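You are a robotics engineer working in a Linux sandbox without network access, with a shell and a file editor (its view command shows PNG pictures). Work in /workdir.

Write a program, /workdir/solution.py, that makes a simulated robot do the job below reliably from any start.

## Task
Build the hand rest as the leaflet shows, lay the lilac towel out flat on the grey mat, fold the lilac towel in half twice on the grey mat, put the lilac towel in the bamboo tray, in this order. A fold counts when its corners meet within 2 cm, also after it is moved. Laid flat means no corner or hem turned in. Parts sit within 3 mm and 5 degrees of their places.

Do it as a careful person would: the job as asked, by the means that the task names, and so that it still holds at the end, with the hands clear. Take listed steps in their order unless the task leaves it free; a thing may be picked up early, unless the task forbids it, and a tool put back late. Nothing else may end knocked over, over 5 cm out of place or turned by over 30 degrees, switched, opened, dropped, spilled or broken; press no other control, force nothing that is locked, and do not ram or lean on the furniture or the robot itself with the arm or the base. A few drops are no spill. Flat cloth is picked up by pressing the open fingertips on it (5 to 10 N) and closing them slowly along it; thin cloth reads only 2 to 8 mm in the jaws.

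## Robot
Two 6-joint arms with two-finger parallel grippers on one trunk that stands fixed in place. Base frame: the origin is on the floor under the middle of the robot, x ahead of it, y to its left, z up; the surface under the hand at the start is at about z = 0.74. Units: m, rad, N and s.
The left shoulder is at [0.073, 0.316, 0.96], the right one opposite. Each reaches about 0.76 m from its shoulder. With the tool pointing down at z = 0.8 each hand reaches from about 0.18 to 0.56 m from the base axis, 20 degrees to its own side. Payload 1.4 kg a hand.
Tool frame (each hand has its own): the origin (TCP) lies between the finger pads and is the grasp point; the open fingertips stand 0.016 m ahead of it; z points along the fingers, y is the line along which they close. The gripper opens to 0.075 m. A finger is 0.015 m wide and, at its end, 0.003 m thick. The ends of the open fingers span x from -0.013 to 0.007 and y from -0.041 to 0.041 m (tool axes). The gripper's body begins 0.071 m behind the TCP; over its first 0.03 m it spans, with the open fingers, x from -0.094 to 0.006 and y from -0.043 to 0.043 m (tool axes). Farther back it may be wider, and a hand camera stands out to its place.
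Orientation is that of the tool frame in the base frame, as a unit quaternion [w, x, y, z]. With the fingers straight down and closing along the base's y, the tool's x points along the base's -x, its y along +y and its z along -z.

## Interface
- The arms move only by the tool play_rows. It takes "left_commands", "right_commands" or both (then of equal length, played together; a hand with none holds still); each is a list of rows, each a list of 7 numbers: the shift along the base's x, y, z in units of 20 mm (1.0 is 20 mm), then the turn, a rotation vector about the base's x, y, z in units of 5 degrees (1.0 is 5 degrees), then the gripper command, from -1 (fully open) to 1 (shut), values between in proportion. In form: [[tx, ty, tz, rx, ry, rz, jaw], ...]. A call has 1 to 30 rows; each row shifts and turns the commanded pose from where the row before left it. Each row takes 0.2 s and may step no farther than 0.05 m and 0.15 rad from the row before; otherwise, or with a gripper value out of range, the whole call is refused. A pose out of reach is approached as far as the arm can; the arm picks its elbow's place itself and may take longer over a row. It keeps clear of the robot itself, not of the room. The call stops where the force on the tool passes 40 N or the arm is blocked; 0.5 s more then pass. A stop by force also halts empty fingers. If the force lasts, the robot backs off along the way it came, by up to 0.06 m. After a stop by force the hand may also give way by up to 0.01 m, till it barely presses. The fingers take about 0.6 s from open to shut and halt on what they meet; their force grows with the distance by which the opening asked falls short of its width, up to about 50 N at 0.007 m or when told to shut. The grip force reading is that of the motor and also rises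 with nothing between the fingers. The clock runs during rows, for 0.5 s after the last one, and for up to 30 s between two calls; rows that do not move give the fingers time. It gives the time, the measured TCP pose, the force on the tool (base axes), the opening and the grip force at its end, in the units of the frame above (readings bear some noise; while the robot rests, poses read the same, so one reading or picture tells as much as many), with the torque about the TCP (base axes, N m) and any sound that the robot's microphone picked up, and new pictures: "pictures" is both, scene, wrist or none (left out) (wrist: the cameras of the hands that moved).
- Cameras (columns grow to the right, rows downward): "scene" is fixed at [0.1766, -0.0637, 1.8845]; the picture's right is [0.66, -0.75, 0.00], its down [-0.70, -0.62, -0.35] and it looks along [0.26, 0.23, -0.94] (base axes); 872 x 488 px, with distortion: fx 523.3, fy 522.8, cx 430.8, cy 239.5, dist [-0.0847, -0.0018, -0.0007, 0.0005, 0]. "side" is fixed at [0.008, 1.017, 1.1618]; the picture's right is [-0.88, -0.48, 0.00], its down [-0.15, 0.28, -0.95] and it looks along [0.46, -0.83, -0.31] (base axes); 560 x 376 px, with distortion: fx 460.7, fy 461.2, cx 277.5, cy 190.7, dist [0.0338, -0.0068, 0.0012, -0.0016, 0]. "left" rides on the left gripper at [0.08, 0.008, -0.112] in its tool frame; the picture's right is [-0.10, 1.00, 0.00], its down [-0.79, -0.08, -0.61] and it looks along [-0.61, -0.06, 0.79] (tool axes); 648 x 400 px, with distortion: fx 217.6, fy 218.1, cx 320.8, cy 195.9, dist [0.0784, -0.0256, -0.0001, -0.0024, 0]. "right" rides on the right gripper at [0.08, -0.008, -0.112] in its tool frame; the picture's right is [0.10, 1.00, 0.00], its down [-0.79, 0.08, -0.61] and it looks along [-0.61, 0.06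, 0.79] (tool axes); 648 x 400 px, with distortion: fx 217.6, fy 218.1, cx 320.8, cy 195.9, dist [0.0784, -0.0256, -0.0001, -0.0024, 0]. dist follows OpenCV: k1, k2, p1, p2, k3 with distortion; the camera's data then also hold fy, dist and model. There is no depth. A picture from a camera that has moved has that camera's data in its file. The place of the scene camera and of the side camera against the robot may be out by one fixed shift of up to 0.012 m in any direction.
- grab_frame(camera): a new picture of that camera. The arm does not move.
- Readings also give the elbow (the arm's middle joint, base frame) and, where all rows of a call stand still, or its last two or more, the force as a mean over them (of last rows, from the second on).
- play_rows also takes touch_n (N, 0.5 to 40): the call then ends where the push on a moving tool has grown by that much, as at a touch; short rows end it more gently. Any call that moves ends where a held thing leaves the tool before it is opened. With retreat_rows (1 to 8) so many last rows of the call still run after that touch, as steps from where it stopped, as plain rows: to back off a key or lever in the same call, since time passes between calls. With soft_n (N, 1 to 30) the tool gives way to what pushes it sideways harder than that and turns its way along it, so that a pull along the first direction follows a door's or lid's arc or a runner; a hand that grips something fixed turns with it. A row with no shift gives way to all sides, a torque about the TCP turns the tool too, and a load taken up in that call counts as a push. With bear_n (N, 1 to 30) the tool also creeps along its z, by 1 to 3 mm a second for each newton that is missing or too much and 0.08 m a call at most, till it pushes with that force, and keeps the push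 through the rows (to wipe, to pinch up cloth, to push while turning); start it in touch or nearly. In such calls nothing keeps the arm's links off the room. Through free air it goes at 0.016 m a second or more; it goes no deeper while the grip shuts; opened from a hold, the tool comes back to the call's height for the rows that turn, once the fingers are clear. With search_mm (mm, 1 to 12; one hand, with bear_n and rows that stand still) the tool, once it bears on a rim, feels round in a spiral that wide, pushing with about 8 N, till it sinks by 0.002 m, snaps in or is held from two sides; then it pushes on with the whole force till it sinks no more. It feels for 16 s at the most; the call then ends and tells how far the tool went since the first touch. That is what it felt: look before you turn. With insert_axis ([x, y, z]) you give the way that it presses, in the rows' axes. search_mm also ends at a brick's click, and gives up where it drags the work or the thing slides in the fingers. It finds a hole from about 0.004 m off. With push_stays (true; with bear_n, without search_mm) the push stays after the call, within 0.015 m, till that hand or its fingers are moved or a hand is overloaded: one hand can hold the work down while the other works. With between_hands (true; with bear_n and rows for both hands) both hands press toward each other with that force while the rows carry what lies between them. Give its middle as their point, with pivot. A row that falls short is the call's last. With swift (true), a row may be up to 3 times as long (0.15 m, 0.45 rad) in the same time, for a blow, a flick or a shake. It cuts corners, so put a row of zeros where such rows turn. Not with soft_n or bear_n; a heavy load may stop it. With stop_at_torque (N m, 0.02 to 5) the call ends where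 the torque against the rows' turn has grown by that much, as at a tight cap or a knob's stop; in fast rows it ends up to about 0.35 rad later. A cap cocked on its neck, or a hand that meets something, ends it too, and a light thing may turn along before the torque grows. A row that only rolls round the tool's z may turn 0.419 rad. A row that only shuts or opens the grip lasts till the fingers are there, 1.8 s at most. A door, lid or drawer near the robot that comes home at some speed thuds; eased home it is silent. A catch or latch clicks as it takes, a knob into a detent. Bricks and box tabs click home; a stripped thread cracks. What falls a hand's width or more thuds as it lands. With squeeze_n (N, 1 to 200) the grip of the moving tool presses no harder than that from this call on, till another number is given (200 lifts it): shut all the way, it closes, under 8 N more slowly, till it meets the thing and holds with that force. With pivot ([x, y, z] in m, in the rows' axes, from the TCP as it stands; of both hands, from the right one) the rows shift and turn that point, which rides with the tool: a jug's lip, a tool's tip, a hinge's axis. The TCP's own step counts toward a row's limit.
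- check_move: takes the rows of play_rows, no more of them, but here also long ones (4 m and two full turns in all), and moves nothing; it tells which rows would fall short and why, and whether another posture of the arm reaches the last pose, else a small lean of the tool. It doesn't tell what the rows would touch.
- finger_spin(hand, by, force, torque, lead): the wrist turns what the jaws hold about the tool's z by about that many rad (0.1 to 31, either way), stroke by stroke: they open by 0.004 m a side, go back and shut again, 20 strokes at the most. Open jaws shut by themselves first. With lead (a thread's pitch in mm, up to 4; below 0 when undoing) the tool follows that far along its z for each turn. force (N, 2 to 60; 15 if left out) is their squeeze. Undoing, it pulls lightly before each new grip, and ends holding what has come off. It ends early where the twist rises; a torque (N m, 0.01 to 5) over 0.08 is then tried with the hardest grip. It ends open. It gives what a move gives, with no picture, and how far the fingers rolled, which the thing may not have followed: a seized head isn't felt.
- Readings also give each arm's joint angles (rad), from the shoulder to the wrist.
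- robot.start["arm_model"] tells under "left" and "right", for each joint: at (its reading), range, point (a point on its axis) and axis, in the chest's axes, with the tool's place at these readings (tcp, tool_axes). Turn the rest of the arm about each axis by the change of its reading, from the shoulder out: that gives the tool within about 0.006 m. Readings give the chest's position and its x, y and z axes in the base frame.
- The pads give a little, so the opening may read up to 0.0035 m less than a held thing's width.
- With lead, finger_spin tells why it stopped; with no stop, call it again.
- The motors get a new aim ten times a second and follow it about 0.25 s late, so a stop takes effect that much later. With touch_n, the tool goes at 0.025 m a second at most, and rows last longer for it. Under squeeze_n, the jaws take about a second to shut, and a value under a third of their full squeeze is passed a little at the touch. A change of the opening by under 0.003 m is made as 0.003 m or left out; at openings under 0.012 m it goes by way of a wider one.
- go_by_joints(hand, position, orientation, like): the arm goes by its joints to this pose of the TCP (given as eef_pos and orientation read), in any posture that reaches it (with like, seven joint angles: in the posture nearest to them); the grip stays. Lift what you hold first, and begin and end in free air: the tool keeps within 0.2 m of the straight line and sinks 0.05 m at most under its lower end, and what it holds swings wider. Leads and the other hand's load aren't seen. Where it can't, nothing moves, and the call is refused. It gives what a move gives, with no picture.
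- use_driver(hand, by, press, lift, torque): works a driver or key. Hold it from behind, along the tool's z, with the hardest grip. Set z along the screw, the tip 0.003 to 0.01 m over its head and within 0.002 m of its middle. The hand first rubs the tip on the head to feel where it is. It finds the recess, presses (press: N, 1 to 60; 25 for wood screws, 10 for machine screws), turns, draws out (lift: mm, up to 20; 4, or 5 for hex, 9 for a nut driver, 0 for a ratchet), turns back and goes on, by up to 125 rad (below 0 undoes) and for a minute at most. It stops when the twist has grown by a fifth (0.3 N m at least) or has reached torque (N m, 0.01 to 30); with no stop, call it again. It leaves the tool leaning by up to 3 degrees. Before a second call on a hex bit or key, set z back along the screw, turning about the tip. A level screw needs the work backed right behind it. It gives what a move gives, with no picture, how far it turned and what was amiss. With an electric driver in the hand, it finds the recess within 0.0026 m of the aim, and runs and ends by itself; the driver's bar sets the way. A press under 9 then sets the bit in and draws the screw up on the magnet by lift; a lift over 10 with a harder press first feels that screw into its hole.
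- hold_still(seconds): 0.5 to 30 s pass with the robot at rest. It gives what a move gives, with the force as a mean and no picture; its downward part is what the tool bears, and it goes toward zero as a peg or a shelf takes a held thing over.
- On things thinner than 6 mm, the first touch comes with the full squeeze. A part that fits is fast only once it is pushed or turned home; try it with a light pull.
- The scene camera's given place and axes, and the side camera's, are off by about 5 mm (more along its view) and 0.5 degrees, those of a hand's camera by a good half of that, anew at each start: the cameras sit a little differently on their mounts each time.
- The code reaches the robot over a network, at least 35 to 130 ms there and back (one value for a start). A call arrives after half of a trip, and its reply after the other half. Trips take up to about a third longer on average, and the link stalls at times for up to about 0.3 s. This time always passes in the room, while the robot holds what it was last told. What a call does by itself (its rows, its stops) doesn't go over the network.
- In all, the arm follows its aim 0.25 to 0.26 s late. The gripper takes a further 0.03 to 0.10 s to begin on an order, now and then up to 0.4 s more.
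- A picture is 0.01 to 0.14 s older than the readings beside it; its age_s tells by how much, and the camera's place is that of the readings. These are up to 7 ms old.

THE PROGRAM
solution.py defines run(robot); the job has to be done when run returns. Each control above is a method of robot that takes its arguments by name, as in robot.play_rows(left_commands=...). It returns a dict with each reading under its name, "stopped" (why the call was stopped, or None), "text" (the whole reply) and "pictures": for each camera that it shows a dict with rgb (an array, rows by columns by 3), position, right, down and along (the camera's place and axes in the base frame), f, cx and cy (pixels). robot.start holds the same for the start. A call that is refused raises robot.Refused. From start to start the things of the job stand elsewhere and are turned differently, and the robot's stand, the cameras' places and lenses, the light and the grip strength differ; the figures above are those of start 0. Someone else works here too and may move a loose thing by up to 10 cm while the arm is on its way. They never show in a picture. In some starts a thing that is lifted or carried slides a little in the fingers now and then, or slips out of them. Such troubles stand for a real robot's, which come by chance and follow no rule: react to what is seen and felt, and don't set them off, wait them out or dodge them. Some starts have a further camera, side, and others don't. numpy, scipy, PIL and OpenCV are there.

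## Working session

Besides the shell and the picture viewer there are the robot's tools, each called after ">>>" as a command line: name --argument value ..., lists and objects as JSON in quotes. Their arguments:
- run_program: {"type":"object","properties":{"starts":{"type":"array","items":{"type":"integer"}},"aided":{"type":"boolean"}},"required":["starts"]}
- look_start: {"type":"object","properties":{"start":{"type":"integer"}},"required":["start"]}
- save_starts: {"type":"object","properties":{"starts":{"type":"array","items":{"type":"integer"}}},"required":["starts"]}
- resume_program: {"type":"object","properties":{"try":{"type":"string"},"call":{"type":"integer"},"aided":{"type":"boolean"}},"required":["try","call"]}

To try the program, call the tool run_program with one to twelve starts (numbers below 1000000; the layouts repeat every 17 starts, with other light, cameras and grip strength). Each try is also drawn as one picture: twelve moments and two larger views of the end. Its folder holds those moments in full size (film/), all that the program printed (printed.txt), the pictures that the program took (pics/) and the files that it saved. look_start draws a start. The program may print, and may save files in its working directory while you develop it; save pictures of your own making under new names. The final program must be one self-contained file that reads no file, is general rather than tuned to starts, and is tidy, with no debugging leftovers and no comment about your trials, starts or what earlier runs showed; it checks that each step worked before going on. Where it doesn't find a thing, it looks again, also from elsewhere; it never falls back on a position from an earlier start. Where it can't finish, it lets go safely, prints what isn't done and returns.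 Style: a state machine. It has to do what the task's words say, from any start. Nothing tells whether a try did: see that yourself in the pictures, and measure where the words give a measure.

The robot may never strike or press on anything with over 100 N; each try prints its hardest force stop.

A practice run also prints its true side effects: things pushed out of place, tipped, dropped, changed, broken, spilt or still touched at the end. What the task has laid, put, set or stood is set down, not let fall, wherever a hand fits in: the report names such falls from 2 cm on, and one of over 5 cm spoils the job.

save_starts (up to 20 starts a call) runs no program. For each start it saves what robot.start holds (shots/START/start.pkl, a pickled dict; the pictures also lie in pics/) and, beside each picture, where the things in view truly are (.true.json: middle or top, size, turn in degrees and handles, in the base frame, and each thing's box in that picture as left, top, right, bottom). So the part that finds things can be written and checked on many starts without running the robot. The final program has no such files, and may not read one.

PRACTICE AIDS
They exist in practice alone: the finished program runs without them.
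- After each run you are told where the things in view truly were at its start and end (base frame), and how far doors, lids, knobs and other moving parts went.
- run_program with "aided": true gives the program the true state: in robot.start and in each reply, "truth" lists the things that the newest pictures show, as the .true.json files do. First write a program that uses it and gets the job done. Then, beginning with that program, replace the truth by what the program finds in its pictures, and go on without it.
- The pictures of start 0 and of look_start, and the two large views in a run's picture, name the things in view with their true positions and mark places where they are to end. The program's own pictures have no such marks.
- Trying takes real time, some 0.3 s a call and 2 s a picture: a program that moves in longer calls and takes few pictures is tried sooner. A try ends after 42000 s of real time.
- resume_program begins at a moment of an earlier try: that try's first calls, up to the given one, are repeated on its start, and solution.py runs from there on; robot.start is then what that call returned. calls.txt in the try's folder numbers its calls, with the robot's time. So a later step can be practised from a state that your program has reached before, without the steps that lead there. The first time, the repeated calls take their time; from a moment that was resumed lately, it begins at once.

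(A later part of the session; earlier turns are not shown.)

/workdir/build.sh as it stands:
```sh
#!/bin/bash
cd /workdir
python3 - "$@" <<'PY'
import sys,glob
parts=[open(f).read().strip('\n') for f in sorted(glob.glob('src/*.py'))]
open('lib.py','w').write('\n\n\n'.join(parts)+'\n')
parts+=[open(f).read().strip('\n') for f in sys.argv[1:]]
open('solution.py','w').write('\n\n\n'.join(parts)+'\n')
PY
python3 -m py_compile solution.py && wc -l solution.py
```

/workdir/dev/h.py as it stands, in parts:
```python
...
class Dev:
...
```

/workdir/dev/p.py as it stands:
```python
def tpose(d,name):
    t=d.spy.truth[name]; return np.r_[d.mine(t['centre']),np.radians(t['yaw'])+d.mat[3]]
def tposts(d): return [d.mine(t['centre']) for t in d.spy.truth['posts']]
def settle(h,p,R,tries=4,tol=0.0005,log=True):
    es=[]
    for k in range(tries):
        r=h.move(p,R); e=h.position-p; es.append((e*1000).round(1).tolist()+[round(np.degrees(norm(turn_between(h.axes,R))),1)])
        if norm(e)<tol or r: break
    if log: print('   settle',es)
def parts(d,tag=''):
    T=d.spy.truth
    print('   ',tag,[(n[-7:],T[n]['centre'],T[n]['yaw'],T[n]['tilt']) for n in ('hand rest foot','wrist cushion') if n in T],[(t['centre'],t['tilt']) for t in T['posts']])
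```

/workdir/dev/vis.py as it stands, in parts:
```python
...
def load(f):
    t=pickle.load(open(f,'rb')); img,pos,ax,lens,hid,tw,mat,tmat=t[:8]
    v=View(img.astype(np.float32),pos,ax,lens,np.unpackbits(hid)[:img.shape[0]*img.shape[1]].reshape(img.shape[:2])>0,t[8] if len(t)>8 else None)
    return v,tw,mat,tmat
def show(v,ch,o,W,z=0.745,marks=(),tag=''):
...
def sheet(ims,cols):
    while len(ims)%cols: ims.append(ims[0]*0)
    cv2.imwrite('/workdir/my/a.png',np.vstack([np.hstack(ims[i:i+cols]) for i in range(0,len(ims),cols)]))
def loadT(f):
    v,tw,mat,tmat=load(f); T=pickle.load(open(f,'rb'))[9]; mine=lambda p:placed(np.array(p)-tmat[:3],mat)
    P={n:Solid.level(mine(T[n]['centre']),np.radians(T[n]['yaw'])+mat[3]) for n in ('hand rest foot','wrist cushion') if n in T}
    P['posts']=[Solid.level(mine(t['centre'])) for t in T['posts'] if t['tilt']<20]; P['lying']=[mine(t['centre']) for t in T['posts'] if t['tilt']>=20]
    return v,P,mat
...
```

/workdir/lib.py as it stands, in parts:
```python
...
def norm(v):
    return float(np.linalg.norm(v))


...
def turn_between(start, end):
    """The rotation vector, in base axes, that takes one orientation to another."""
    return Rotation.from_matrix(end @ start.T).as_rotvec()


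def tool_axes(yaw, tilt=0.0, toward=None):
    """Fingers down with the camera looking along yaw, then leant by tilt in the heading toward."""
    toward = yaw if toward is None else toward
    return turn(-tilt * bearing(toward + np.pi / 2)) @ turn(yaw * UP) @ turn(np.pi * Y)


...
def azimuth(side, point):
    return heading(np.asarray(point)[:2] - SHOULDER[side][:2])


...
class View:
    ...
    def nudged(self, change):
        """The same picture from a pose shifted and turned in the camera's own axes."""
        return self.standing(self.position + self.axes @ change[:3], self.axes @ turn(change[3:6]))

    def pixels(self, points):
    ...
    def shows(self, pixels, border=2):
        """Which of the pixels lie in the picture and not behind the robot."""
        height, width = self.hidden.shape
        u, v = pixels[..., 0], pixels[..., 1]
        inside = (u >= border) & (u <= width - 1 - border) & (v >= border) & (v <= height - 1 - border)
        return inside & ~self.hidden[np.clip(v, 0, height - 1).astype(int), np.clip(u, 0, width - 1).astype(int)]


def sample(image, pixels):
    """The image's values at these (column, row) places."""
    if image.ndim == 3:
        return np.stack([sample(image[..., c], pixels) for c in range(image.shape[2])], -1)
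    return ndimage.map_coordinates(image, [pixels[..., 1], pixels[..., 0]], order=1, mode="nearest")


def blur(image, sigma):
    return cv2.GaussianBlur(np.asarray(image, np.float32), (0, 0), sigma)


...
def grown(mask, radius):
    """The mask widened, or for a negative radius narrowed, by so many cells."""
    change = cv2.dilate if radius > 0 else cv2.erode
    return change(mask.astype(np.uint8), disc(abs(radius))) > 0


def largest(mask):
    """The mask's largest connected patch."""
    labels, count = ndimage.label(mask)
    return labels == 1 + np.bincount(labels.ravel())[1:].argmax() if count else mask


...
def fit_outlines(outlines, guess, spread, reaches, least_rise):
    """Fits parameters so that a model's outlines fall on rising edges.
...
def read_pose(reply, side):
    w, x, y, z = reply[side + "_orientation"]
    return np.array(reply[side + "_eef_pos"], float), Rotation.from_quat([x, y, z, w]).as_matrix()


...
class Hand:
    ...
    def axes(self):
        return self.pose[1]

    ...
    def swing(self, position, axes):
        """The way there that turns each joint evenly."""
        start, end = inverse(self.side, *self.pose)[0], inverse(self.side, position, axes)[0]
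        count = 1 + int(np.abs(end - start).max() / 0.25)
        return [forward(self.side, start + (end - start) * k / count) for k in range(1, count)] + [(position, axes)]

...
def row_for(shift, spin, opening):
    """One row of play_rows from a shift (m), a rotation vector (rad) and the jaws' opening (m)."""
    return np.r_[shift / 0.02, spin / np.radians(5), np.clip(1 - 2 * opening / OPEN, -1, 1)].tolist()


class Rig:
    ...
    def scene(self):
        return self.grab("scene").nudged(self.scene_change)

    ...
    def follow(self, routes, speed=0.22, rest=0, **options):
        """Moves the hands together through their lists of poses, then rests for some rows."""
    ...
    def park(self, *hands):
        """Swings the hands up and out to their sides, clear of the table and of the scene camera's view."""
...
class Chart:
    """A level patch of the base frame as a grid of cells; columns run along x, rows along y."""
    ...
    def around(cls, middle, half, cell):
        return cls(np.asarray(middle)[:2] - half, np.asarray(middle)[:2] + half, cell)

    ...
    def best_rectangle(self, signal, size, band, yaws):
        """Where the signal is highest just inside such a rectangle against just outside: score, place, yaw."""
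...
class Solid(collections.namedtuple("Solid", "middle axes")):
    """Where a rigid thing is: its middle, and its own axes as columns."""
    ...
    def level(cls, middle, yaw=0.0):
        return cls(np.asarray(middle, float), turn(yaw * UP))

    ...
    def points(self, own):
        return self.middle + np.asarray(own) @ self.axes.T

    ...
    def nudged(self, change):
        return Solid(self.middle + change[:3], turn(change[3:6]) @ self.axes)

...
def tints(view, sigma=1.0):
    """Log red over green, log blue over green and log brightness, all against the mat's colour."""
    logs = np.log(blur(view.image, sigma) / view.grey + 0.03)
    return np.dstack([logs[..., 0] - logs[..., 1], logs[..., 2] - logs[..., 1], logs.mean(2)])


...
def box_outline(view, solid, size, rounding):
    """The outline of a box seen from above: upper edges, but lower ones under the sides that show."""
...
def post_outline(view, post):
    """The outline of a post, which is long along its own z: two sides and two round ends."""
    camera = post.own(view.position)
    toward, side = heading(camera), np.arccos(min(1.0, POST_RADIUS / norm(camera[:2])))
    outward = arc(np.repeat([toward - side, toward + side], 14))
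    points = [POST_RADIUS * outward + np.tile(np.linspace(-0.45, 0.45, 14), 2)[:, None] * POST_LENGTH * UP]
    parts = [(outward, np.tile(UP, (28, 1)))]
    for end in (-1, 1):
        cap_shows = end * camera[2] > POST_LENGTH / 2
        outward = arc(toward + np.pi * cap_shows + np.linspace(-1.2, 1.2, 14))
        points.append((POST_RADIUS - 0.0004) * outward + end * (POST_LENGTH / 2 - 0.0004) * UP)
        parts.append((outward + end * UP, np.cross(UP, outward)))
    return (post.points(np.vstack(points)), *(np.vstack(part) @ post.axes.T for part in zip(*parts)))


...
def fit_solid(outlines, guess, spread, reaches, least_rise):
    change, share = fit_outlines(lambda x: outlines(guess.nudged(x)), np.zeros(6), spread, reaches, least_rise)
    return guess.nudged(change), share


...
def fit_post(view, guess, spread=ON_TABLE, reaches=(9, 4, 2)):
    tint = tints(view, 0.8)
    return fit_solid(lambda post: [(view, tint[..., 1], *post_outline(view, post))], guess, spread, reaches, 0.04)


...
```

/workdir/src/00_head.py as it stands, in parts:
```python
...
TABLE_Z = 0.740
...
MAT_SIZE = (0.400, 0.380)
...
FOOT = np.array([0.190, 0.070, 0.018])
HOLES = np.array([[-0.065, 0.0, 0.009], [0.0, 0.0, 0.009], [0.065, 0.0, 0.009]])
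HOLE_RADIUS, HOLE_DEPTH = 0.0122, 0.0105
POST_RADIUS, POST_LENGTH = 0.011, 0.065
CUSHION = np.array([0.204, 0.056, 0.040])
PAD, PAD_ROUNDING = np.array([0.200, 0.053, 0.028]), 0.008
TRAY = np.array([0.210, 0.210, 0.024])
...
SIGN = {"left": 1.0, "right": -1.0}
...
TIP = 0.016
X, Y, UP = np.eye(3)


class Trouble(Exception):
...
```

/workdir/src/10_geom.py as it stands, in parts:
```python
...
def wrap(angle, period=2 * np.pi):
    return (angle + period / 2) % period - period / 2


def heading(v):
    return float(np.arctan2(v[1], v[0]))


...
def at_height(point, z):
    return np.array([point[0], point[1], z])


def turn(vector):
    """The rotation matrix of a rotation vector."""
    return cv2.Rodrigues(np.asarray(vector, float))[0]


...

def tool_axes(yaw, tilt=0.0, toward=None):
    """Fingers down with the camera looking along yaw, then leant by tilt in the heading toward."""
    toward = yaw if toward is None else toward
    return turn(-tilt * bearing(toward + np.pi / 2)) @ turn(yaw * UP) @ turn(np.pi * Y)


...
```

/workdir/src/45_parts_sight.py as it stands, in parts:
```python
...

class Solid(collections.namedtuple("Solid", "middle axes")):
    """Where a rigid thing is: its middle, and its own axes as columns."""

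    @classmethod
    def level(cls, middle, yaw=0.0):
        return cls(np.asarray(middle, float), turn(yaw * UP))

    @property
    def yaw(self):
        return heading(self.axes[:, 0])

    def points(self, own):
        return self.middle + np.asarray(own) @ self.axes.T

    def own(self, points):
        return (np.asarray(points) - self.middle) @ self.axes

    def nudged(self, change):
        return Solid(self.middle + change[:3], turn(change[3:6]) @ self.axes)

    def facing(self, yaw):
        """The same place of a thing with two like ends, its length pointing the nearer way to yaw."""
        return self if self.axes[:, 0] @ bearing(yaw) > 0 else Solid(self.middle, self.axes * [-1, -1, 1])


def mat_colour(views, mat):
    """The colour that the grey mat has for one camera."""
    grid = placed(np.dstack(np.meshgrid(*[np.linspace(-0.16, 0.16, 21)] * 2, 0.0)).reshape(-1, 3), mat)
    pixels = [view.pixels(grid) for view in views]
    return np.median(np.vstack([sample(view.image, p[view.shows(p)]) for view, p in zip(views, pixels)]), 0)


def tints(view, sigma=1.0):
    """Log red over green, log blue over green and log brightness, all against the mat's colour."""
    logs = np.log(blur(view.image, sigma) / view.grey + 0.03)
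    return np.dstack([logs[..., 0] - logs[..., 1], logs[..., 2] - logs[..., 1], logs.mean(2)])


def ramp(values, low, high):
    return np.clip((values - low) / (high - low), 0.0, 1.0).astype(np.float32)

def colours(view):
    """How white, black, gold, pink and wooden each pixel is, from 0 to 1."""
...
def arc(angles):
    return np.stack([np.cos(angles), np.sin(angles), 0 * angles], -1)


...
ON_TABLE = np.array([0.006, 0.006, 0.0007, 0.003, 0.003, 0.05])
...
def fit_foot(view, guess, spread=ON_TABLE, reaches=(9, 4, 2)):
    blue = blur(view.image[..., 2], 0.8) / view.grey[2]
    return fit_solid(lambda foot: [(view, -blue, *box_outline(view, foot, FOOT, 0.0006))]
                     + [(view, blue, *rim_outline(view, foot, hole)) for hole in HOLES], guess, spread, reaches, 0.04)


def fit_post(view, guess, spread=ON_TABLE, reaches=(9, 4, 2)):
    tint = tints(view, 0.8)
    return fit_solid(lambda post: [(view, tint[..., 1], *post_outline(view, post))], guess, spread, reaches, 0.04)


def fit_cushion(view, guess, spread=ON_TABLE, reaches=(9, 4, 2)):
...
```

```bash
cd /workdir && python3 - <<'E'
p='/workdir/src/00_head.py'; s=open(p).read()
s=s.replace("HOLES = np.array([[-0.065, 0.0, 0.009], [0.0, 0.0, 0.009], [0.065, 0.0, 0.009]])","HOLES = np.array([[-0.07, 0.0, 0.009], [0.0, 0.0, 0.009], [0.07, 0.0, 0.009]])").replace("0.0122, 0.0105","0.0115, 0.0105")
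s=s.replace("POST_RADIUS, POST_LENGTH = 0.011, 0.065","POST_RADIUS, POST_LENGTH, POST_BEVEL = 0.0105, 0.065, 0.0006")
open(p,'w').write(s)
p='/workdir/src/45_parts_sight.py'; s=open(p).read()
s=s.replace("(POST_RADIUS - 0.0004) * outward + end * (POST_LENGTH / 2 - 0.0004) * UP","(POST_RADIUS - POST_BEVEL) * outward + end * (POST_LENGTH / 2 - POST_BEVEL) * UP")
s=s.replace("""    tint = tints(view, 0.8)
    return fit_solid(lambda post: [(view, tint[..., 1], *post_outline(view, post))], guess, spread, reaches, 0.04)""","""    signal = (blur(view.image, 0.8) / view.grey) @ np.float32([-0.3, 0.0, 1.0])
    return fit_solid(lambda post: [(view, signal, *post_outline(view, post))], guess, spread, reaches, 0.025)""")
open(p,'w').write(s)
E
./build.sh; cd dev; cat > t_dim2.py <<'E'
from vis import *
import lib
for f in sorted(glob.glob('/workdir/runs/021_start7/s*left.pkl')):
    if not any(w in f for w in ('post','held')): continue
    v,P,mat=loadT(f); g=min(P['posts'],key=lambda p:norm(v.pixels(p.middle)-[324,170]))
    signal = (blur(v.image, 0.8) / v.grey) @ np.float32([-0.3, 0.0, 1.0])
    def o(x):
        lib.POST_RADIUS,lib.POST_BEVEL=x[6:]
        return [(v,signal,*post_outline(v,g.nudged(x[:6])))]
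    x,sh=fit_outlines(o,[0]*6+[0.0105,0.0006],[.006,.006,.001,.003,.003,.05,.001,.001],(9,4,2,2),0.025)
    print(os.path.basename(f),(x[[0,1,2,6,7]]*1000).round(1),round(sh,2))
S=pickle.load(open('/workdir/my/set.pkl','rb')); out=[]
V=[loadT(f)[:2] for f in sorted(glob.glob('/workdir/runs/022_start7/s0[123]*left.pkl')+glob.glob('/workdir/runs/021_start7/s21*left.pkl'))]; V=[(v,P['wrist cushion']) for v,P in V]
for k,s in S.items():
    t=s['truth']['wrist cushion']; g=Solid.level(t[:3],t[3])
    for v in s['wrist']+[s['scene']]:
        if v.shows(v.pixels(g.points(HOLES*1.4)),10).all() and (norm(v.position-g.middle)<0.42 or v is s['scene']): V.append((v,g))
for v,g in V:
    tint=tints(v,0.9); signal=-tint[...,0]-tint[...,1]
    def o(x):
        c=g.nudged(x[:6]); size=np.array([0.2,0.053,0.028]); p,a,b=box_outline(v,Solid(c.points(0.006*UP),c.axes),size,0.008)
        own=c.own(p); own*= [x[6]/0.2,x[7]/0.053,1]; own[:,2]+=np.where(own[:,2]<0,x[8],0)
        return [(v,signal,c.points(own),a,b)]
    x,sh=fit_outlines(o,[0]*6+[0.2,0.053,0],[.006,.006,.001,.005,.005,.05,.004,.003,.003],(9,4,2,2),0.03)
    print((x[[0,1,2,6,7,8]]*1000).round(1),round(sh,2),round(norm(v.position-g.middle),2))
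E
python3 t_dim2.py
```

```text
1057 solution.py
s03_post_left.pkl [ 3.2  1.6  0.  10.1  0.1] 0.96
s04_atpost_left.pkl [ 3.4  1.8 -0.1 10.3  0.4] 1.0
s05_held_left.pkl [ 3.1  1.9 -0.  10.3  0.4] 1.0
s09_post_left.pkl [ 4.   2.4  0.  10.3  0.2] 0.98
s10_atpost_left.pkl [ 3.8  2.7 -0.  10.2  0.3] 1.0
s11_held_left.pkl [ 2.7  3.3  0.  10.5  0.4] 1.0
s15_post_left.pkl [ 3.1  0.4 -0.   9.9 -0.1] 0.89
s16_atpost_left.pkl [ 3.1  0.8 -0.1 10.   0.3] 0.96
s17_held_left.pkl [ 1.5  1.4 -0.1 10.3  0.7] 1.0
[  1.2   0.5   0.1 200.3  56.    0. ] 1.0 0.24
[  0.7   2.1   0.1 200.2  55.7   0. ] 1.0 0.21
[ -0.3   1.4   0.1 200.   54.4   0. ] 0.9 0.14
[ -0.2   0.6  -0.1 200.   51.4   0. ] 0.92 0.14
[  1.1   1.5   0.1 202.8  52.9  -0.1] 1.0 1.3
[  1.3   2.3   0.1 201.7  52.    0.6] 1.0 1.24
[ -0.2  -0.6  -0.2 195.1  56.3   1.4] 1.0 0.29
[  2.3   1.4   0.1 202.   56.4  -0.7] 1.0 1.16
[  0.8   0.9   0.  200.2  57.5  -0.1] 1.0 1.19
[  0.6   1.    0.1 206.2  57.8  -0.4] 1.0 1.42
[  0.9   1.5   0.  198.9  54.    0.1] 1.0 1.64
[  0.9   1.7   0.  201.5  52.6   0.1] 1.0 1.25
[  0.5   0.3   0.1 203.9  55.5  -0.7] 1.0 1.2
[  0.7   0.8   0.1 204.8  56.8  -0.5] 1.0 1.49
[  0.1   0.5  -0.  199.9  51.5   1. ] 1.0 1.37
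[  0.1   1.7   0.1 203.9  53.4  -0.3] 1.0 1.21
[  1.2   1.7   0.  200.2  53.    0.1] 1.0 1.64
```

```bash
cd /workdir && sed -i 's/0.0105, 0.065, 0.0006/0.0102, 0.065, 0.0003/; s/np.array(\[0.200, 0.053, 0.028\])/np.array([0.201, 0.055, 0.028])/' src/00_head.py
cat > dev/b1.py <<'E'
import re
def run(robot):
    d=Dev(robot); rig=d.rig
    for side,ys in (('left',(0.5,0.3,0.15,0.0,-0.1)),('right',(-0.3,-0.15,0.0))):
        h=rig.hands[side]
        rig.follow({side:h.swing(np.array([0.36,0.2*SIGN[side],0.9]),tool_axes(0))})
        p0,R0=read_pose(rig.reply,side)
        for y in ys:
            for z in (0.757,0.85):
                out=[]
                for dyaw,tilt in ((0,0),(0,-0.3),(0.8,0),(-0.8,0),(1.5,0),(-1.5,0)):
                    p=np.array([0.36,y,z]); R=tool_axes(azimuth(side,[0.22,y])*0.7+dyaw,tilt)
                    rows=[row_for(p-p0,turn_between(R0,R),0.03)]+[row_for(-0.01*X,0*X,0.03)]*29
                    t=robot.check_move(**{side+'_commands':rows})['text']
                    m=re.search(r'rows? (\d+)',t); out.append((round(0.36-0.01*(int(m.group(1))-2),2) if m else None, 'B' if 'body' in t else 'O' if 'other arm' in t else 'j'))
                    if y==0.3 and dyaw==0 and z<0.8: print(t[:300])
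                print(side,y,z,out)
        rig.park()
E
./build.sh dev/h.py dev/p.py dev/b1.py
```

```text
1158 solution.py
```

>>> run_program --starts '[7]' --aided true

```text
start 7: the program ran to its end; ended at 30 s after 101 calls; force stops 0; side effects: none; picture: runs/023_start7/film.png
truly, at the start (base frame, m): hand rest foot middle [0.443, 0.247, 0.749], turned -165.0 degrees; wrist cushion middle [0.509, 0.427, 0.76], turned 13.0 degrees; gold post middle [0.282, 0.334, 0.772], turned 173.0 degrees; gold post middle [0.312, 0.422, 0.772], turned 31.0 degrees; gold post middle [0.301, 0.253, 0.772], turned -93.0 degrees; lilac towel middle [0.416, -0.357, 0.761], its own corners [[0.507, -0.294, 0.743], [0.453, -0.402, 0.743], [0.451, -0.466, 0.748], [0.314, -0.263, 0.75]], 32% lying open; grey mat top [0.462, 0.0, 0.741], turned -90.0 degrees; tray top [0.627, -0.33, 0.745], turned -90.0 degrees
truly, at the end (base frame, m): hand rest foot middle [0.443, 0.247, 0.749], turned -165.0 degrees; wrist cushion middle [0.509, 0.427, 0.76], turned 13.0 degrees; gold post middle [0.282, 0.334, 0.772], turned 173.0 degrees; gold post middle [0.312, 0.422, 0.772], turned 31.0 degrees; gold post middle [0.301, 0.253, 0.772], turned -93.0 degrees; lilac towel middle [0.416, -0.357, 0.761], its own corners [[0.507, -0.294, 0.743], [0.453, -0.402, 0.743], [0.451, -0.466, 0.748], [0.314, -0.263, 0.75]], 32% lying open; grey mat top [0.462, 0.0, 0.741], turned -90.0 degrees; tray top [0.627, -0.33, 0.745], turned -90.0 degrees
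left 0.5 0.757 [(None, 'j'), (None, 'j'), (0.1, 'B'), (0.15, 'B'), (None, 'j'), (0.19, 'B')]
left 0.5 0.85 [(None, 'j'), (None, 'j'), (None, 'j'), (None, 'j'), (None, 'j'), (0.1, 'j')]
left hand would fall short: row 17, 18, 19, 20, 21, 22, 23, 24, 25, 26, 27, 28, 29, 30 (row 17: the arm would meet the robot's body; short by 0.005 m and 0.0 rad; no clear posture reaches the last pose from here)
left hand would fall short: row 22, 23, 24, 25, 26, 27, 28, 29, 30 (row 22: the arm would meet the robot's body; short by 0.011 m and 0.0 rad; no clear posture reaches the last pose from here)
left 0.3 0.757 [(0.21, 'B'), (0.16, 'B'), (0.21, 'B'), (0.21, 'B'), (0.23, 'B'), (0.23, 'B')]
left 0.3 0.85 [(0.23, 'B'), (0.19, 'B'), (0.2, 'B'), (0.2, 'B'), (0.21, 'B'), (0.21, 'B')]
left 0.15 0.757 [(0.2, 'B'), (0.19, 'B'), (0.19, 'B'), (0.23, 'B'), (0.22, 'B'), (0.26, 'B')]
left 0.15 0.85 [(0.19, 'B'), (0.2, 'B'), (0.18, 'B'), (0.21, 'B'), (0.21, 'B'), (0.22, 'B')]
left 0.0 0.757 [(0.21, 'B'), (0.37, 'j'), (0.17, 'B'), (0.23, 'B'), (0.21, 'B'), (0.27, 'B')]
left 0.0 0.85 [(0.2, 'B'), (0.37, 'j'), (0.17, 'B'), (0.21, 'B'), (0.2, 'B'), (0.22, 'B')]
left -0.1 0.757 [(0.37, 'j'), (0.37, 'j'), (0.17, 'B'), (0.23, 'B'), (0.21, 'B'), (0.27, 'B')]
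left -0.1 0.85 [(0.37, 'j'), (0.37, 'j'), (0.37, 'j'), (0.37, 'j'), (0.2, 'B'), (0.22, 'B')]
right -0.3 0.757 [(0.21, 'B'), (0.16, 'B'), (0.22, 'B'), (0.21, 'B'), (0.23, 'B'), (0.23, 'B')]
right -0.3 0.85 [(0.23, 'B'), (0.19, 'B'), (0.2, 'B'), (0.2, 'B'), (0.21, 'B'), (0.21, 'B')]
right -0.15 0.757 [(0.2, 'B'), (0.19, 'B'), (0.23, 'B'), (0.19, 'B'), (0.26, 'B'), (0.22, 'B')]
right -0.15 0.85 [(0.19, 'B'), (0.2, 'B'), (0.21, 'B'), (0.18, 'B'), (0.22, 'B'), (0.21, 'B')]
right 0.0 0.757 [(0.21, 'B'), (0.37, 'j'), (0.23, 'B'), (0.18, 'B'), (0.27, 'B'), (0.21, 'B')]
right 0.0 0.85 [(0.2, 'B'), (0.37, 'j'), (0.21, 'B'), (0.18, 'B'), (0.22, 'B'), (0.2, 'B')]
```

```bash
cd /workdir && cat runs/023_start7/printed.txt | cut -c1-330
```

```text
left 0.5 0.757 [(None, 'j'), (None, 'j'), (0.1, 'B'), (0.15, 'B'), (None, 'j'), (0.19, 'B')]
left 0.5 0.85 [(None, 'j'), (None, 'j'), (None, 'j'), (None, 'j'), (None, 'j'), (0.1, 'j')]
left hand would fall short: row 17, 18, 19, 20, 21, 22, 23, 24, 25, 26, 27, 28, 29, 30 (row 17: the arm would meet the robot's body; short by 0.005 m and 0.0 rad; no clear posture reaches the last pose from here)
left hand would fall short: row 22, 23, 24, 25, 26, 27, 28, 29, 30 (row 22: the arm would meet the robot's body; short by 0.011 m and 0.0 rad; no clear posture reaches the last pose from here)
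left 0.3 0.757 [(0.21, 'B'), (0.16, 'B'), (0.21, 'B'), (0.21, 'B'), (0.23, 'B'), (0.23, 'B')]
left 0.3 0.85 [(0.23, 'B'), (0.19, 'B'), (0.2, 'B'), (0.2, 'B'), (0.21, 'B'), (0.21, 'B')]
left 0.15 0.757 [(0.2, 'B'), (0.19, 'B'), (0.19, 'B'), (0.23, 'B'), (0.22, 'B'), (0.26, 'B')]
left 0.15 0.85 [(0.19, 'B'), (0.2, 'B'), (0.18, 'B'), (0.21, 'B'), (0.21, 'B'), (0.22, 'B')]
left 0.0 0.757 [(0.21, 'B'), (0.37, 'j'), (0.17, 'B'), (0.23, 'B'), (0.21, 'B'), (0.27, 'B')]
left 0.0 0.85 [(0.2, 'B'), (0.37, 'j'), (0.17, 'B'), (0.21, 'B'), (0.2, 'B'), (0.22, 'B')]
left -0.1 0.757 [(0.37, 'j'), (0.37, 'j'), (0.17, 'B'), (0.23, 'B'), (0.21, 'B'), (0.27, 'B')]
left -0.1 0.85 [(0.37, 'j'), (0.37, 'j'), (0.37, 'j'), (0.37, 'j'), (0.2, 'B'), (0.22, 'B')]
right -0.3 0.757 [(0.21, 'B'), (0.16, 'B'), (0.22, 'B'), (0.21, 'B'), (0.23, 'B'), (0.23, 'B')]
right -0.3 0.85 [(0.23, 'B'), (0.19, 'B'), (0.2, 'B'), (0.2, 'B'), (0.21, 'B'), (0.21, 'B')]
right -0.15 0.757 [(0.2, 'B'), (0.19, 'B'), (0.23, 'B'), (0.19, 'B'), (0.26, 'B'), (0.22, 'B')]
right -0.15 0.85 [(0.19, 'B'), (0.2, 'B'), (0.21, 'B'), (0.18, 'B'), (0.22, 'B'), (0.21, 'B')]
right 0.0 0.757 [(0.21, 'B'), (0.37, 'j'), (0.23, 'B'), (0.18, 'B'), (0.27, 'B'), (0.21, 'B')]
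right 0.0 0.85 [(0.2, 'B'), (0.37, 'j'), (0.21, 'B'), (0.18, 'B'), (0.22, 'B'), (0.2, 'B')]
```

```bash
cd /workdir
python3 - <<'E'
p='/workdir/src/45_parts_sight.py'; s=open(p).read()
a=s.index('class Solid'); b=s.index('def mat_colour')
s=s[:a]+s[b:]
s+='''

def silhouette(view, points):
    """The pixels that a convex thing with these outer points covers."""
    mask = np.zeros(view.hidden.shape, np.uint8)
    hull = cv2.convexHull(np.clip(16 * view.pixels(points), -3e4, 3e4).round().astype(np.int32))
    return cv2.fillConvexPoly(mask, hull, 1, cv2.LINE_8, 4) > 0


def post_pixels(view, post):
    ring = POST_RADIUS * arc(np.linspace(0, 2 * np.pi, 16, endpoint=False))
    return silhouette(view, post.points(np.vstack([ring + end * POST_LENGTH / 2 * UP for end in (-1, 1)])))


def box_pixels(view, solid, size):
    return silhouette(view, solid.points(BOX_CORNERS * size))


def seated_post(foot, hole):
    return Solid(foot.points(hole + (POST_LENGTH / 2 - HOLE_DEPTH) * UP), foot.axes)


def seated_cushion(foot):
    return Solid(foot.points((FOOT[2] / 2 - HOLE_DEPTH + POST_LENGTH - SOCKET_DEPTH + CUSHION[2] / 2) * UP), foot.axes)


def standing_post(place):
    return Solid.level(at_height(place, TABLE_Z + POST_LENGTH / 2))


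def lying_post(place, yaw):
    return Solid(at_height(place, TABLE_Z + POST[0] / 2), turn(yaw * UP) @ turn(np.pi / 2 * Y))


def stands(post):
    return abs(post.axes[2, 2]) > 0.9


def post_guesses(view, chart, gold):
    """The likeliest standing post and the likeliest lying post for this much gold in the picture."""
    levels = [chart.drawn(view, TABLE_Z + z, gold)[0] for z in np.linspace(0.005, POST_LENGTH - 0.003, 7)]
    column = blur(np.mean(levels, 0), 0.006 / chart.cell)
    _, middle, yaw = chart.best_rectangle(chart.drawn(view, TABLE_Z + POST[0] / 2, gold)[0], POST[:0:-1], 0.009,
                                          np.arange(0, np.pi, np.pi / 18))
    return standing_post(chart.points.reshape(-1, 2)[column.argmax()]), lying_post(middle, yaw)


def post_near(view, place, others):
    """The post at about this place as a hand's camera sees it, standing or lying; None if there is none."""
    gold = colours(view)["gold"] * ~view.hidden
    for other in others:
        gold *= ~post_pixels(view, other)
    fits = [fit_post(view, guess) for guess in post_guesses(view, Chart.around(place, 0.06, 0.002), gold)]
    post, share = max(fits, key=lambda fit: fit[1] + gold[post_pixels(view, fit[0])].sum() / (gold.sum() + 1))
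    inside = post_pixels(view, post) & ~view.hidden
    return post if share > 0.5 and inside.any() and gold[inside].mean() > 0.5 else None


class Bench:
    """The table and the hand rest's parts as the scene camera shows them."""

    def __init__(self, view, mat):
        self.view, self.mat, self.colours = view, mat, colours(view)
        self.chart = Chart(mat[:2] + [-0.3, -0.25], mat[:2] + [0.3, 0.75], 0.003)
        self.find_table()
        self.cushion, self.topped = self.find_cushion()
        self.foot = self.find_foot()
        self.filled = [self.foot is not None and self.is_filled(hole) for hole in HOLES]
        self.posts = self.find_posts()

    def drawn(self, colour, z):
        return self.chart.drawn(self.view, z, self.colours[colour])[0]

    def find_table(self):
        local = (self.chart.points - self.mat[:2]) @ turn(self.mat[3] * UP)[:2, :2]
        self.off_mat = np.linalg.norm(np.maximum(np.abs(local) - np.array(MAT_SIZE) / 2, 0), axis=2)
        self.bare = (self.drawn("wood", TABLE_Z) > 0.5) | (self.off_mat < 0.008)
        self.bare = grown(grown(self.bare, 1), -1) & self.chart.drawn(self.view, TABLE_Z)[1]
        cells = np.argwhere(largest(grown(self.bare, -4)))[:, ::-1].astype(np.int32)
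        self.table = grown(cv2.fillConvexPoly(np.zeros(self.chart.shape, np.uint8), cv2.convexHull(cells), 1), 4)

    def find_cushion(self):
        """The cushion's place, and whether it looks as near to the camera as on top of the posts."""
        z = TABLE_Z + CUSHION[2] - PAD[2] / 2
        pink, white = self.drawn("pink", z), self.drawn("white", z)
        paper = grown(grown(grown(white > 0.5, 12), -12), -14)
        score, middle, yaw = self.chart.best_rectangle(pink * ~grown(paper, 14), PAD, 0.02, np.arange(0, np.pi, 0.06))
        if score < 0.45:
            return None, False
        guess = Solid.level(at_height(middle, TABLE_Z + CUSHION[2] / 2), yaw)
        return fit_cushion(self.view, guess, ON_TABLE, (4, 2))[0], False

    def find_foot(self):
        z = TABLE_Z + FOOT[2]
        white = self.drawn("white", z)
        solid = np.maximum(white, ndimage.binary_fill_holes(white > 0.5))
        score, middle, yaw = self.chart.best_rectangle(solid, FOOT, 0.02, np.arange(0, np.pi, 0.06))
        if score < 0.55:
            return None
        return fit_foot(self.view, Solid.level(at_height(middle, TABLE_Z + FOOT[2] / 2), yaw), ON_TABLE, (4, 2))[0]

    def is_filled(self, hole):
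        post = seated_post(self.foot, hole)
        shaft = self.view.pixels(post.points(np.linspace(-0.015, 0.03, 8)[:, None] * UP))
        floor = self.view.pixels(self.foot.points(hole))
        return bool(sample(self.colours["white"], shaft).mean() < 0.3
                    and sample(self.colours["gold"], shaft).mean() > 0.25
                    and sample(self.colours["black"], floor[None])[0] < 0.9)

    def find_posts(self):
        """The posts that are not in the foot."""
        gold, posts = self.colours["gold"].copy(), []
        for post in self.seated():
            gold *= ~grown(post_pixels(self.view, post), 2)
        if self.cushion:
            gold *= ~grown(box_pixels(self.view, self.cushion, CUSHION), 2)
        cells = self.chart.points[self.table & (self.chart.points[..., 0] < self.mat[0] + MAT_SIZE[0] / 2 + 0.03)]
        ground = np.c_[cv2.convexHull(cells.astype(np.float32))[:, 0], np.zeros(len(cv2.convexHull(cells.astype(np.float32))))]
        gold *= silhouette(self.view, np.vstack([ground + TABLE_Z * UP, ground + (TABLE_Z + 0.03) * UP]))
        for _ in range(len(HOLES) - sum(self.filled)):
            guesses = post_guesses(self.view, self.chart, gold)
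            scores = [gold[post_pixels(self.view, post)].mean() for post in guesses]
            post = guesses[int(scores[1] > scores[0] + 0.05)]
            if max(scores) > 0.25:
                posts.append(post)
                gold *= ~grown(post_pixels(self.view, post), 2)
        return posts

    def seated(self):
        return [seated_post(self.foot, hole) for hole, filled in zip(HOLES, self.filled) if filled]

    def obstacles(self, *without):
        """The parts as boxes, but for these."""
        boxes = [(self.foot, FOOT), (self.cushion, CUSHION)] + [(post, POST) for post in self.posts + self.seated()]
        return [(solid, size) for solid, size in boxes if solid and not any(solid is other for other in without)]

    def room(self, without, size):
        """How far each cell is from the table's edge and from everything on it but this one thing."""
        freed = self.chart.drawn(self.view, TABLE_Z, grown(box_pixels(self.view, without, size), 3))[0] > 0.5
        return self.chart.cell * ndimage.distance_transform_edt(np.pad(self.table & (self.bare | freed), 1))[1:-1, 1:-1]
'''
open(p,'w').write(s)

p='/workdir/src/10_geom.py'; s=open(p).read()
s=s.replace('''def tool_axes(yaw''','''class Solid(collections.namedtuple("Solid", "middle axes")):
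    """Where a rigid thing is: its middle, and its own axes as columns."""

    @classmethod
    def level(cls, middle, yaw=0.0):
        return cls(np.asarray(middle, float), turn(yaw * UP))

    @property
    def yaw(self):
        return heading(self.axes[:, 0])

    def points(self, own):
        return self.middle + np.asarray(own) @ self.axes.T

    def own(self, points):
        return (np.asarray(points) - self.middle) @ self.axes

    def carrying(self, other):
        """The place of something that is given in this thing's own frame."""
        return Solid(self.points(other.middle), self.axes @ other.axes)

    def relative(self, other):
        """The place of something in this thing's own frame."""
        return Solid(self.own(other.middle), self.axes.T @ other.axes)

    def nudged(self, change):
        return Solid(self.middle + change[:3], turn(change[3:6]) @ self.axes)

    def raised(self, height):
        return Solid(self.middle + height * UP, self.axes)

    def spun(self, angle, axis=UP):
        """Turned about one of its own axes."""
        return Solid(self.middle, self.axes @ turn(angle * axis))

    def toward(self, other, share):
        return self.nudged(share * np.r_[other.middle - self.middle, turn_between(self.axes, other.axes)])


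def tool_axes(yaw''',1)
open(p,'w').write(s)

p='/workdir/src/00_head.py'; s=open(p).read()
s=s.replace("POST_RADIUS, POST_LENGTH, POST_BEVEL = 0.0102, 0.065, 0.0003\n","POST = np.array([0.022, 0.022, 0.065])\nPOST_RADIUS, POST_LENGTH, POST_BEVEL = 0.0102, 0.065, 0.0003\n")
s=s.replace("CUSHION = np.array([0.204, 0.056, 0.040])\n","CUSHION, SOCKET_DEPTH = np.array([0.204, 0.056, 0.040]), 0.009\n")
s=s.replace("X, Y, UP = np.eye(3)\n","X, Y, UP = np.eye(3)\nBOX_CORNERS = np.array(list(itertools.product((-0.5, 0.5), repeat=3)))\n")
open(p,'w').write(s)
E
./build.sh; cd dev; cat > t_b.py <<'E'
from vis import *
import time
S=pickle.load(open('/workdir/my/set.pkl','rb')); ims=[]
L=[(k,s['scene'],s['mat'],{n:Solid.level(s['truth'][n][:3],s['truth'][n][3]) for n in ('hand rest foot','wrist cushion')},s['truth']['posts']) for k,s in S.items()]
for f in sys.argv[1:] or glob.glob('/workdir/runs/021_start7/s*scene.pkl'):
    v,P,mat=loadT(f); L.append((f.split('/')[-2][:3]+os.path.basename(f)[:3],v,mat,P,[p.middle for p in P['posts']]+P['lying']))
for k,v,mat,P,posts in L[12*(len(sys.argv)>1):]:
    t=time.time(); b=Bench(v,mat); t=time.time()-t
    e=lambda a,n:'None' if a is None else f"{((a.middle-P[n].middle)*1000).round()} {np.degrees(wrap(a.yaw-P[n].yaw,np.pi)):.1f}" if n in P else '?'
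    print(k,f'{t:.1f}s foot',e(b.foot,'hand rest foot'),'cush',e(b.cushion,'wrist cushion'),[int(x) for x in b.filled],[(round(1000*min([norm(p.middle-q) for q in posts]+[9])),'S' if stands(p) else 'L') for p in b.posts])
    im=show(v,b.chart,None,400,0.74,marks=[p.middle for p in b.posts],tag=str(k))[:240]
    m=cv2.resize((b.table*100+(b.table&b.bare)*155).astype(np.uint8).T[::-1,::-1],(400,240)); ims.append(np.vstack([im[::2,::2],np.dstack([m]*3)[::2,::2]]) if 0 else np.hstack([im,cv2.resize(np.dstack([m]*3),(200,240))]))
sheet(ims,3)
E
python3 t_b.py
```

```text
1213 solution.pyTraceback (most recent call last):
  File "/workdir/dev/t_b.py", line 8, in <module>
    t=time.time(); b=Bench(v,mat); t=time.time()-t
                     ~~~~~^^^^^^^
  File "/workdir/lib.py", line 864, in __init__
    self.cushion, self.topped = self.find_cushion()
                                ~~~~~~~~~~~~~~~~~^^
  File "/workdir/lib.py", line 885, in find_cushion
    score, middle, yaw = self.chart.best_rectangle(pink * ~grown(paper, 14), PAD, 0.02, np.arange(0, np.pi, 0.06))
                         ~~~~~~~~~~~~~~~~~~~~~~~~~^^^^^^^^^^^^^^^^^^^^^^^^^^^^^^^^^^^^^^^^^^^^^^^^^^^^^^^^^^^^^^^^
  File "/workdir/lib.py", line 589, in best_rectangle
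    reach = int(np.hypot(*size) / 2 / self.cell + band / self.cell) + 2
                ~~~~~~~~^^^^^^^
TypeError: return arrays must be of ArrayType
```

View /workdir/my/a.png

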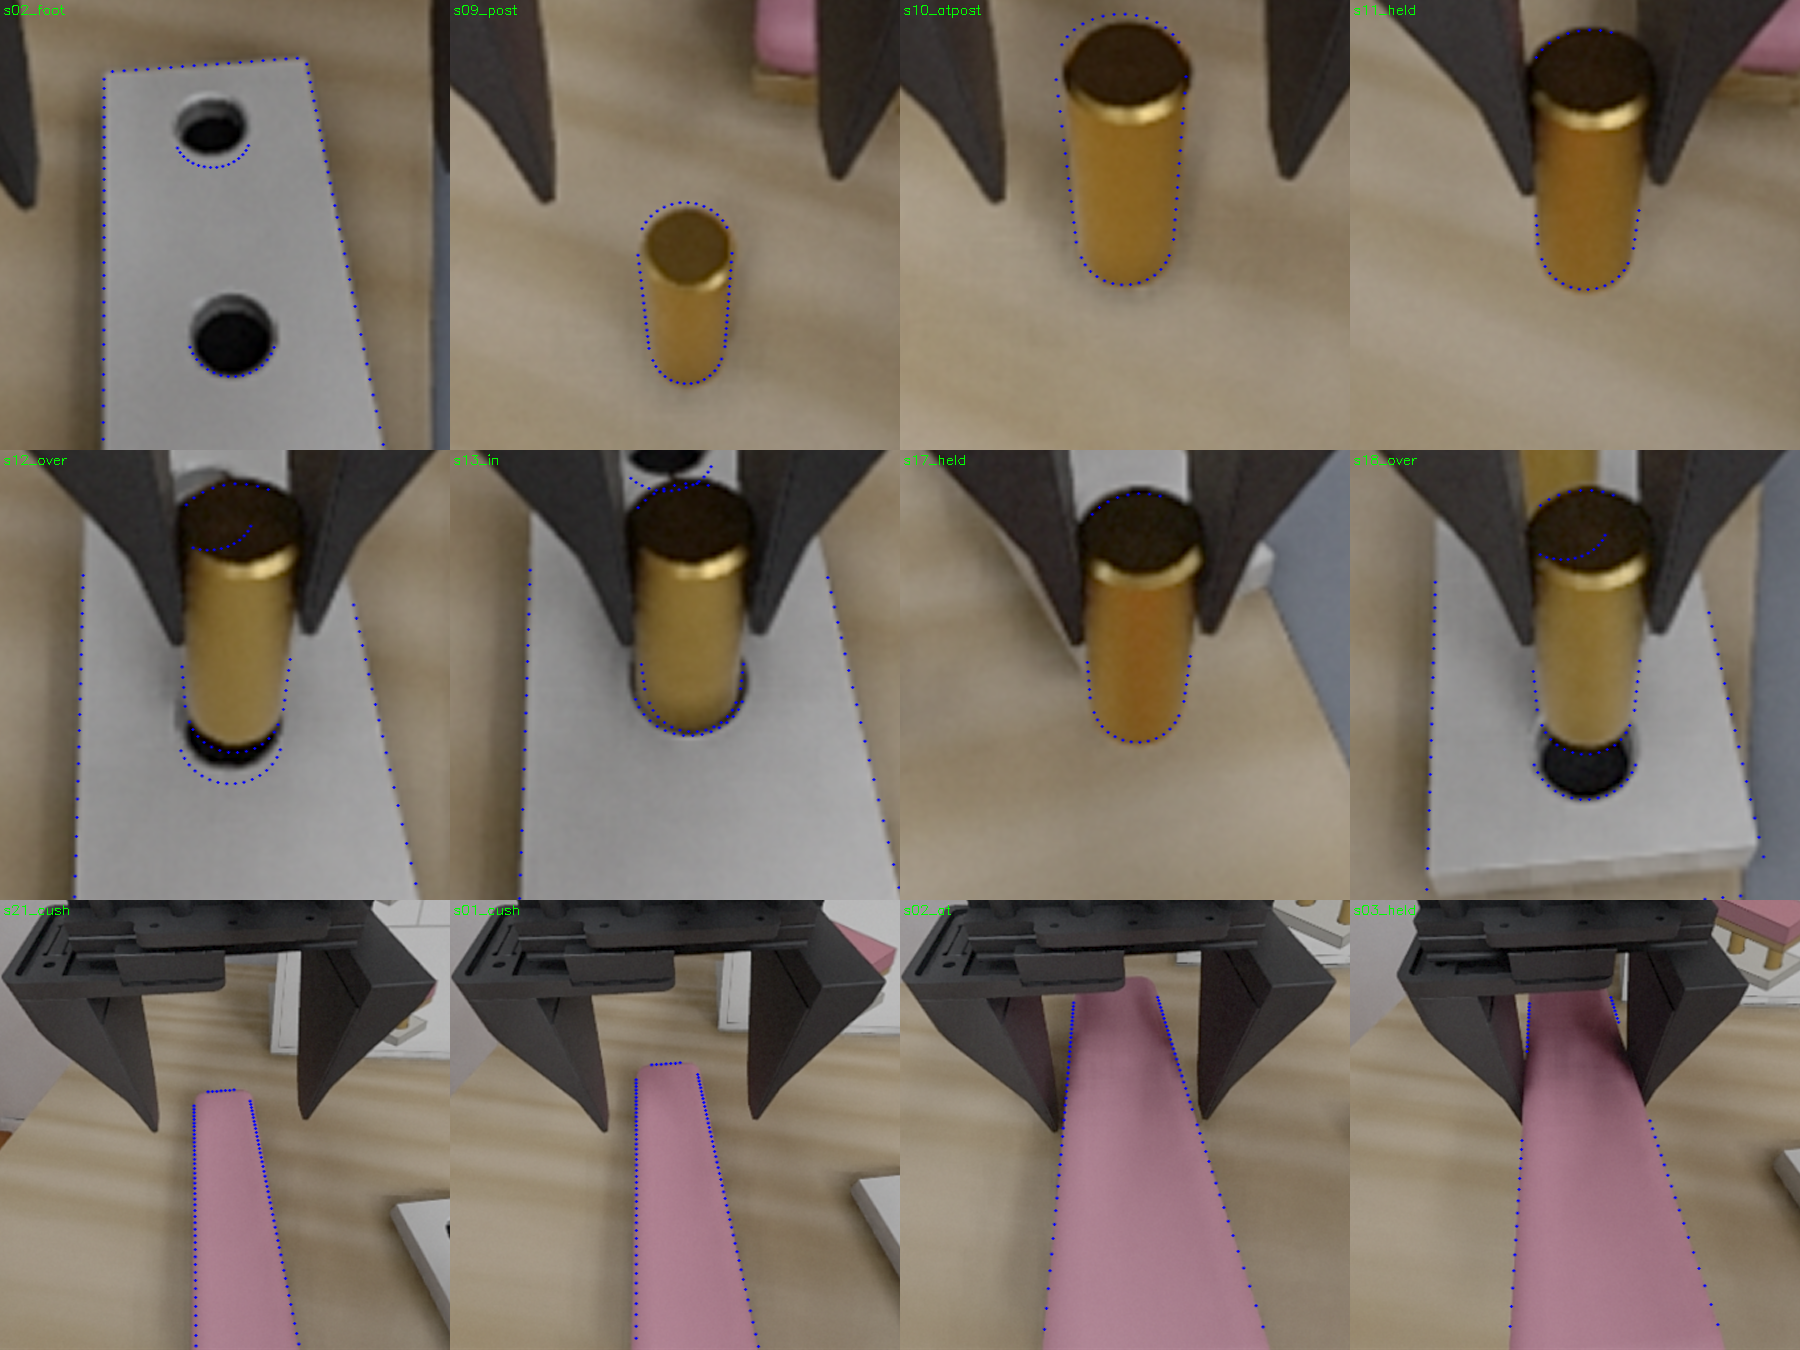

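```bash
cd /workdir && sed -i 's/np.hypot(\*size) \/ 2/norm(size[:2]) \/ 2/' src/40_calib.py && python3 - <<'E'
p='/workdir/src/45_parts_sight.py'; s=open(p).read()
a=s.index('    def find_cushion'); b=s.index('    def find_foot')
s=s[:a]+'''    def find_cushion(self):
        pink = self.drawn("pink", TABLE_Z + CUSHION[2] - PAD[2] / 2)
        score, middle, yaw = self.chart.best_rectangle(pink, PAD, 0.02, np.arange(0, np.pi, 0.06))
        if score < 0.45:
            return None
        guess = Solid.level(at_height(middle, TABLE_Z + CUSHION[2] / 2), yaw)
        return fit_cushion(self.view, guess, ON_TABLE, (4, 2))[0]

'''+s[b:]
s=s.replace("self.cushion, self.topped = self.find_cushion()","self.cushion = self.find_cushion()").replace("mat[:2] + [0.3, 0.75]","mat[:2] + [0.245, 0.75]")
a=s.index('        cells = self.chart.points[self.table &'); b=s.index('        for _ in range(len(HOLES) - sum')
s=s[:a]+'''        edge = cv2.convexHull(self.chart.points[self.table].astype(np.float32))[:, 0]
        gold *= silhouette(self.view, [at_height(point, TABLE_Z + z) for point in edge for z in (0.0, 0.03)])
'''+s[b:]
open(p,'w').write(s)
E
./build.sh; cd dev; sed -i 's/\[:240\]/[:220]/; s/(200,240)/(200,220)/' t_b.py; python3 t_b.py
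```

```text
1209 solution.py
0 1.1s foot [ 1.  1. -1.] -0.3 cush [ 1.  2. -0.] -0.2 [0, 0, 0] [(4, 'S'), (2, 'S'), (3, 'S')]
1 1.2s foot [ 1.  1. -1.] -0.4 cush [ 1.  2. -0.] -0.4 [0, 0, 0] [(1, 'S'), (1, 'S'), (2, 'S')]
2 1.0s foot [ 0.  0. -0.] -0.3 cush [2. 1. 0.] 0.3 [0, 0, 0] [(3, 'S'), (2, 'S'), (1, 'S')]
3 1.0s foot [-0.  0. -0.] 0.3 cush [-0.  1.  0.] -0.6 [0, 0, 0] [(1, 'S'), (2, 'S'), (4, 'S')]
5 1.1s foot [-0. -1. -1.] -0.5 cush [2. 3. 0.] -0.1 [0, 0, 0] [(3, 'S'), (2, 'S'), (1, 'S')]
6 1.1s foot [ 1.  0. -1.] -0.2 cush [ 1.  2. -0.] -0.4 [0, 0, 0] [(1, 'S'), (1, 'S'), (2, 'S')]
8 1.1s foot [ 1.  0. -1.] -0.3 cush [ 1.  2. -0.] 0.3 [0, 0, 0] [(2, 'S'), (1, 'S'), (2, 'S')]
9 1.0s foot [-1.  0. -1.] -0.4 cush [0. 0. 0.] 0.1 [0, 0, 0] [(3, 'S'), (3, 'S'), (4, 'S')]
10 1.1s foot [-0. -0. -1.] -0.1 cush [ 1. -1.  0.] -0.4 [0, 0, 0] [(1, 'S'), (3, 'S'), (1, 'S')]
11 1.0s foot [-0. -0. -0.] 0.0 cush [ 0.  3. -0.] -0.1 [0, 0, 0] [(1, 'S'), (1, 'S'), (2, 'S')]
15 0.9s foot [ 1.  0. -1.] 0.1 cush [-1.  2. -0.] -0.3 [0, 0, 0] [(2, 'S'), (1, 'S'), (2, 'S')]
16 0.9s foot [-0.  1. -0.] 0.4 cush [ 1.  2. -0.] -0.0 [0, 0, 0] [(1, 'S'), (3, 'S'), (2, 'S')]
021s22 0.8s foot [-1.  0.  0.] 0.0 cush [2. 2. 0.] -0.6 [0, 1, 0] [(25, 'S'), (28, 'S')]
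021s01 0.9s foot [-1.  0.  0.] -0.2 cush [2. 2. 0.] -0.5 [0, 0, 0] [(2, 'S'), (4, 'S'), (1, 'S')]
```

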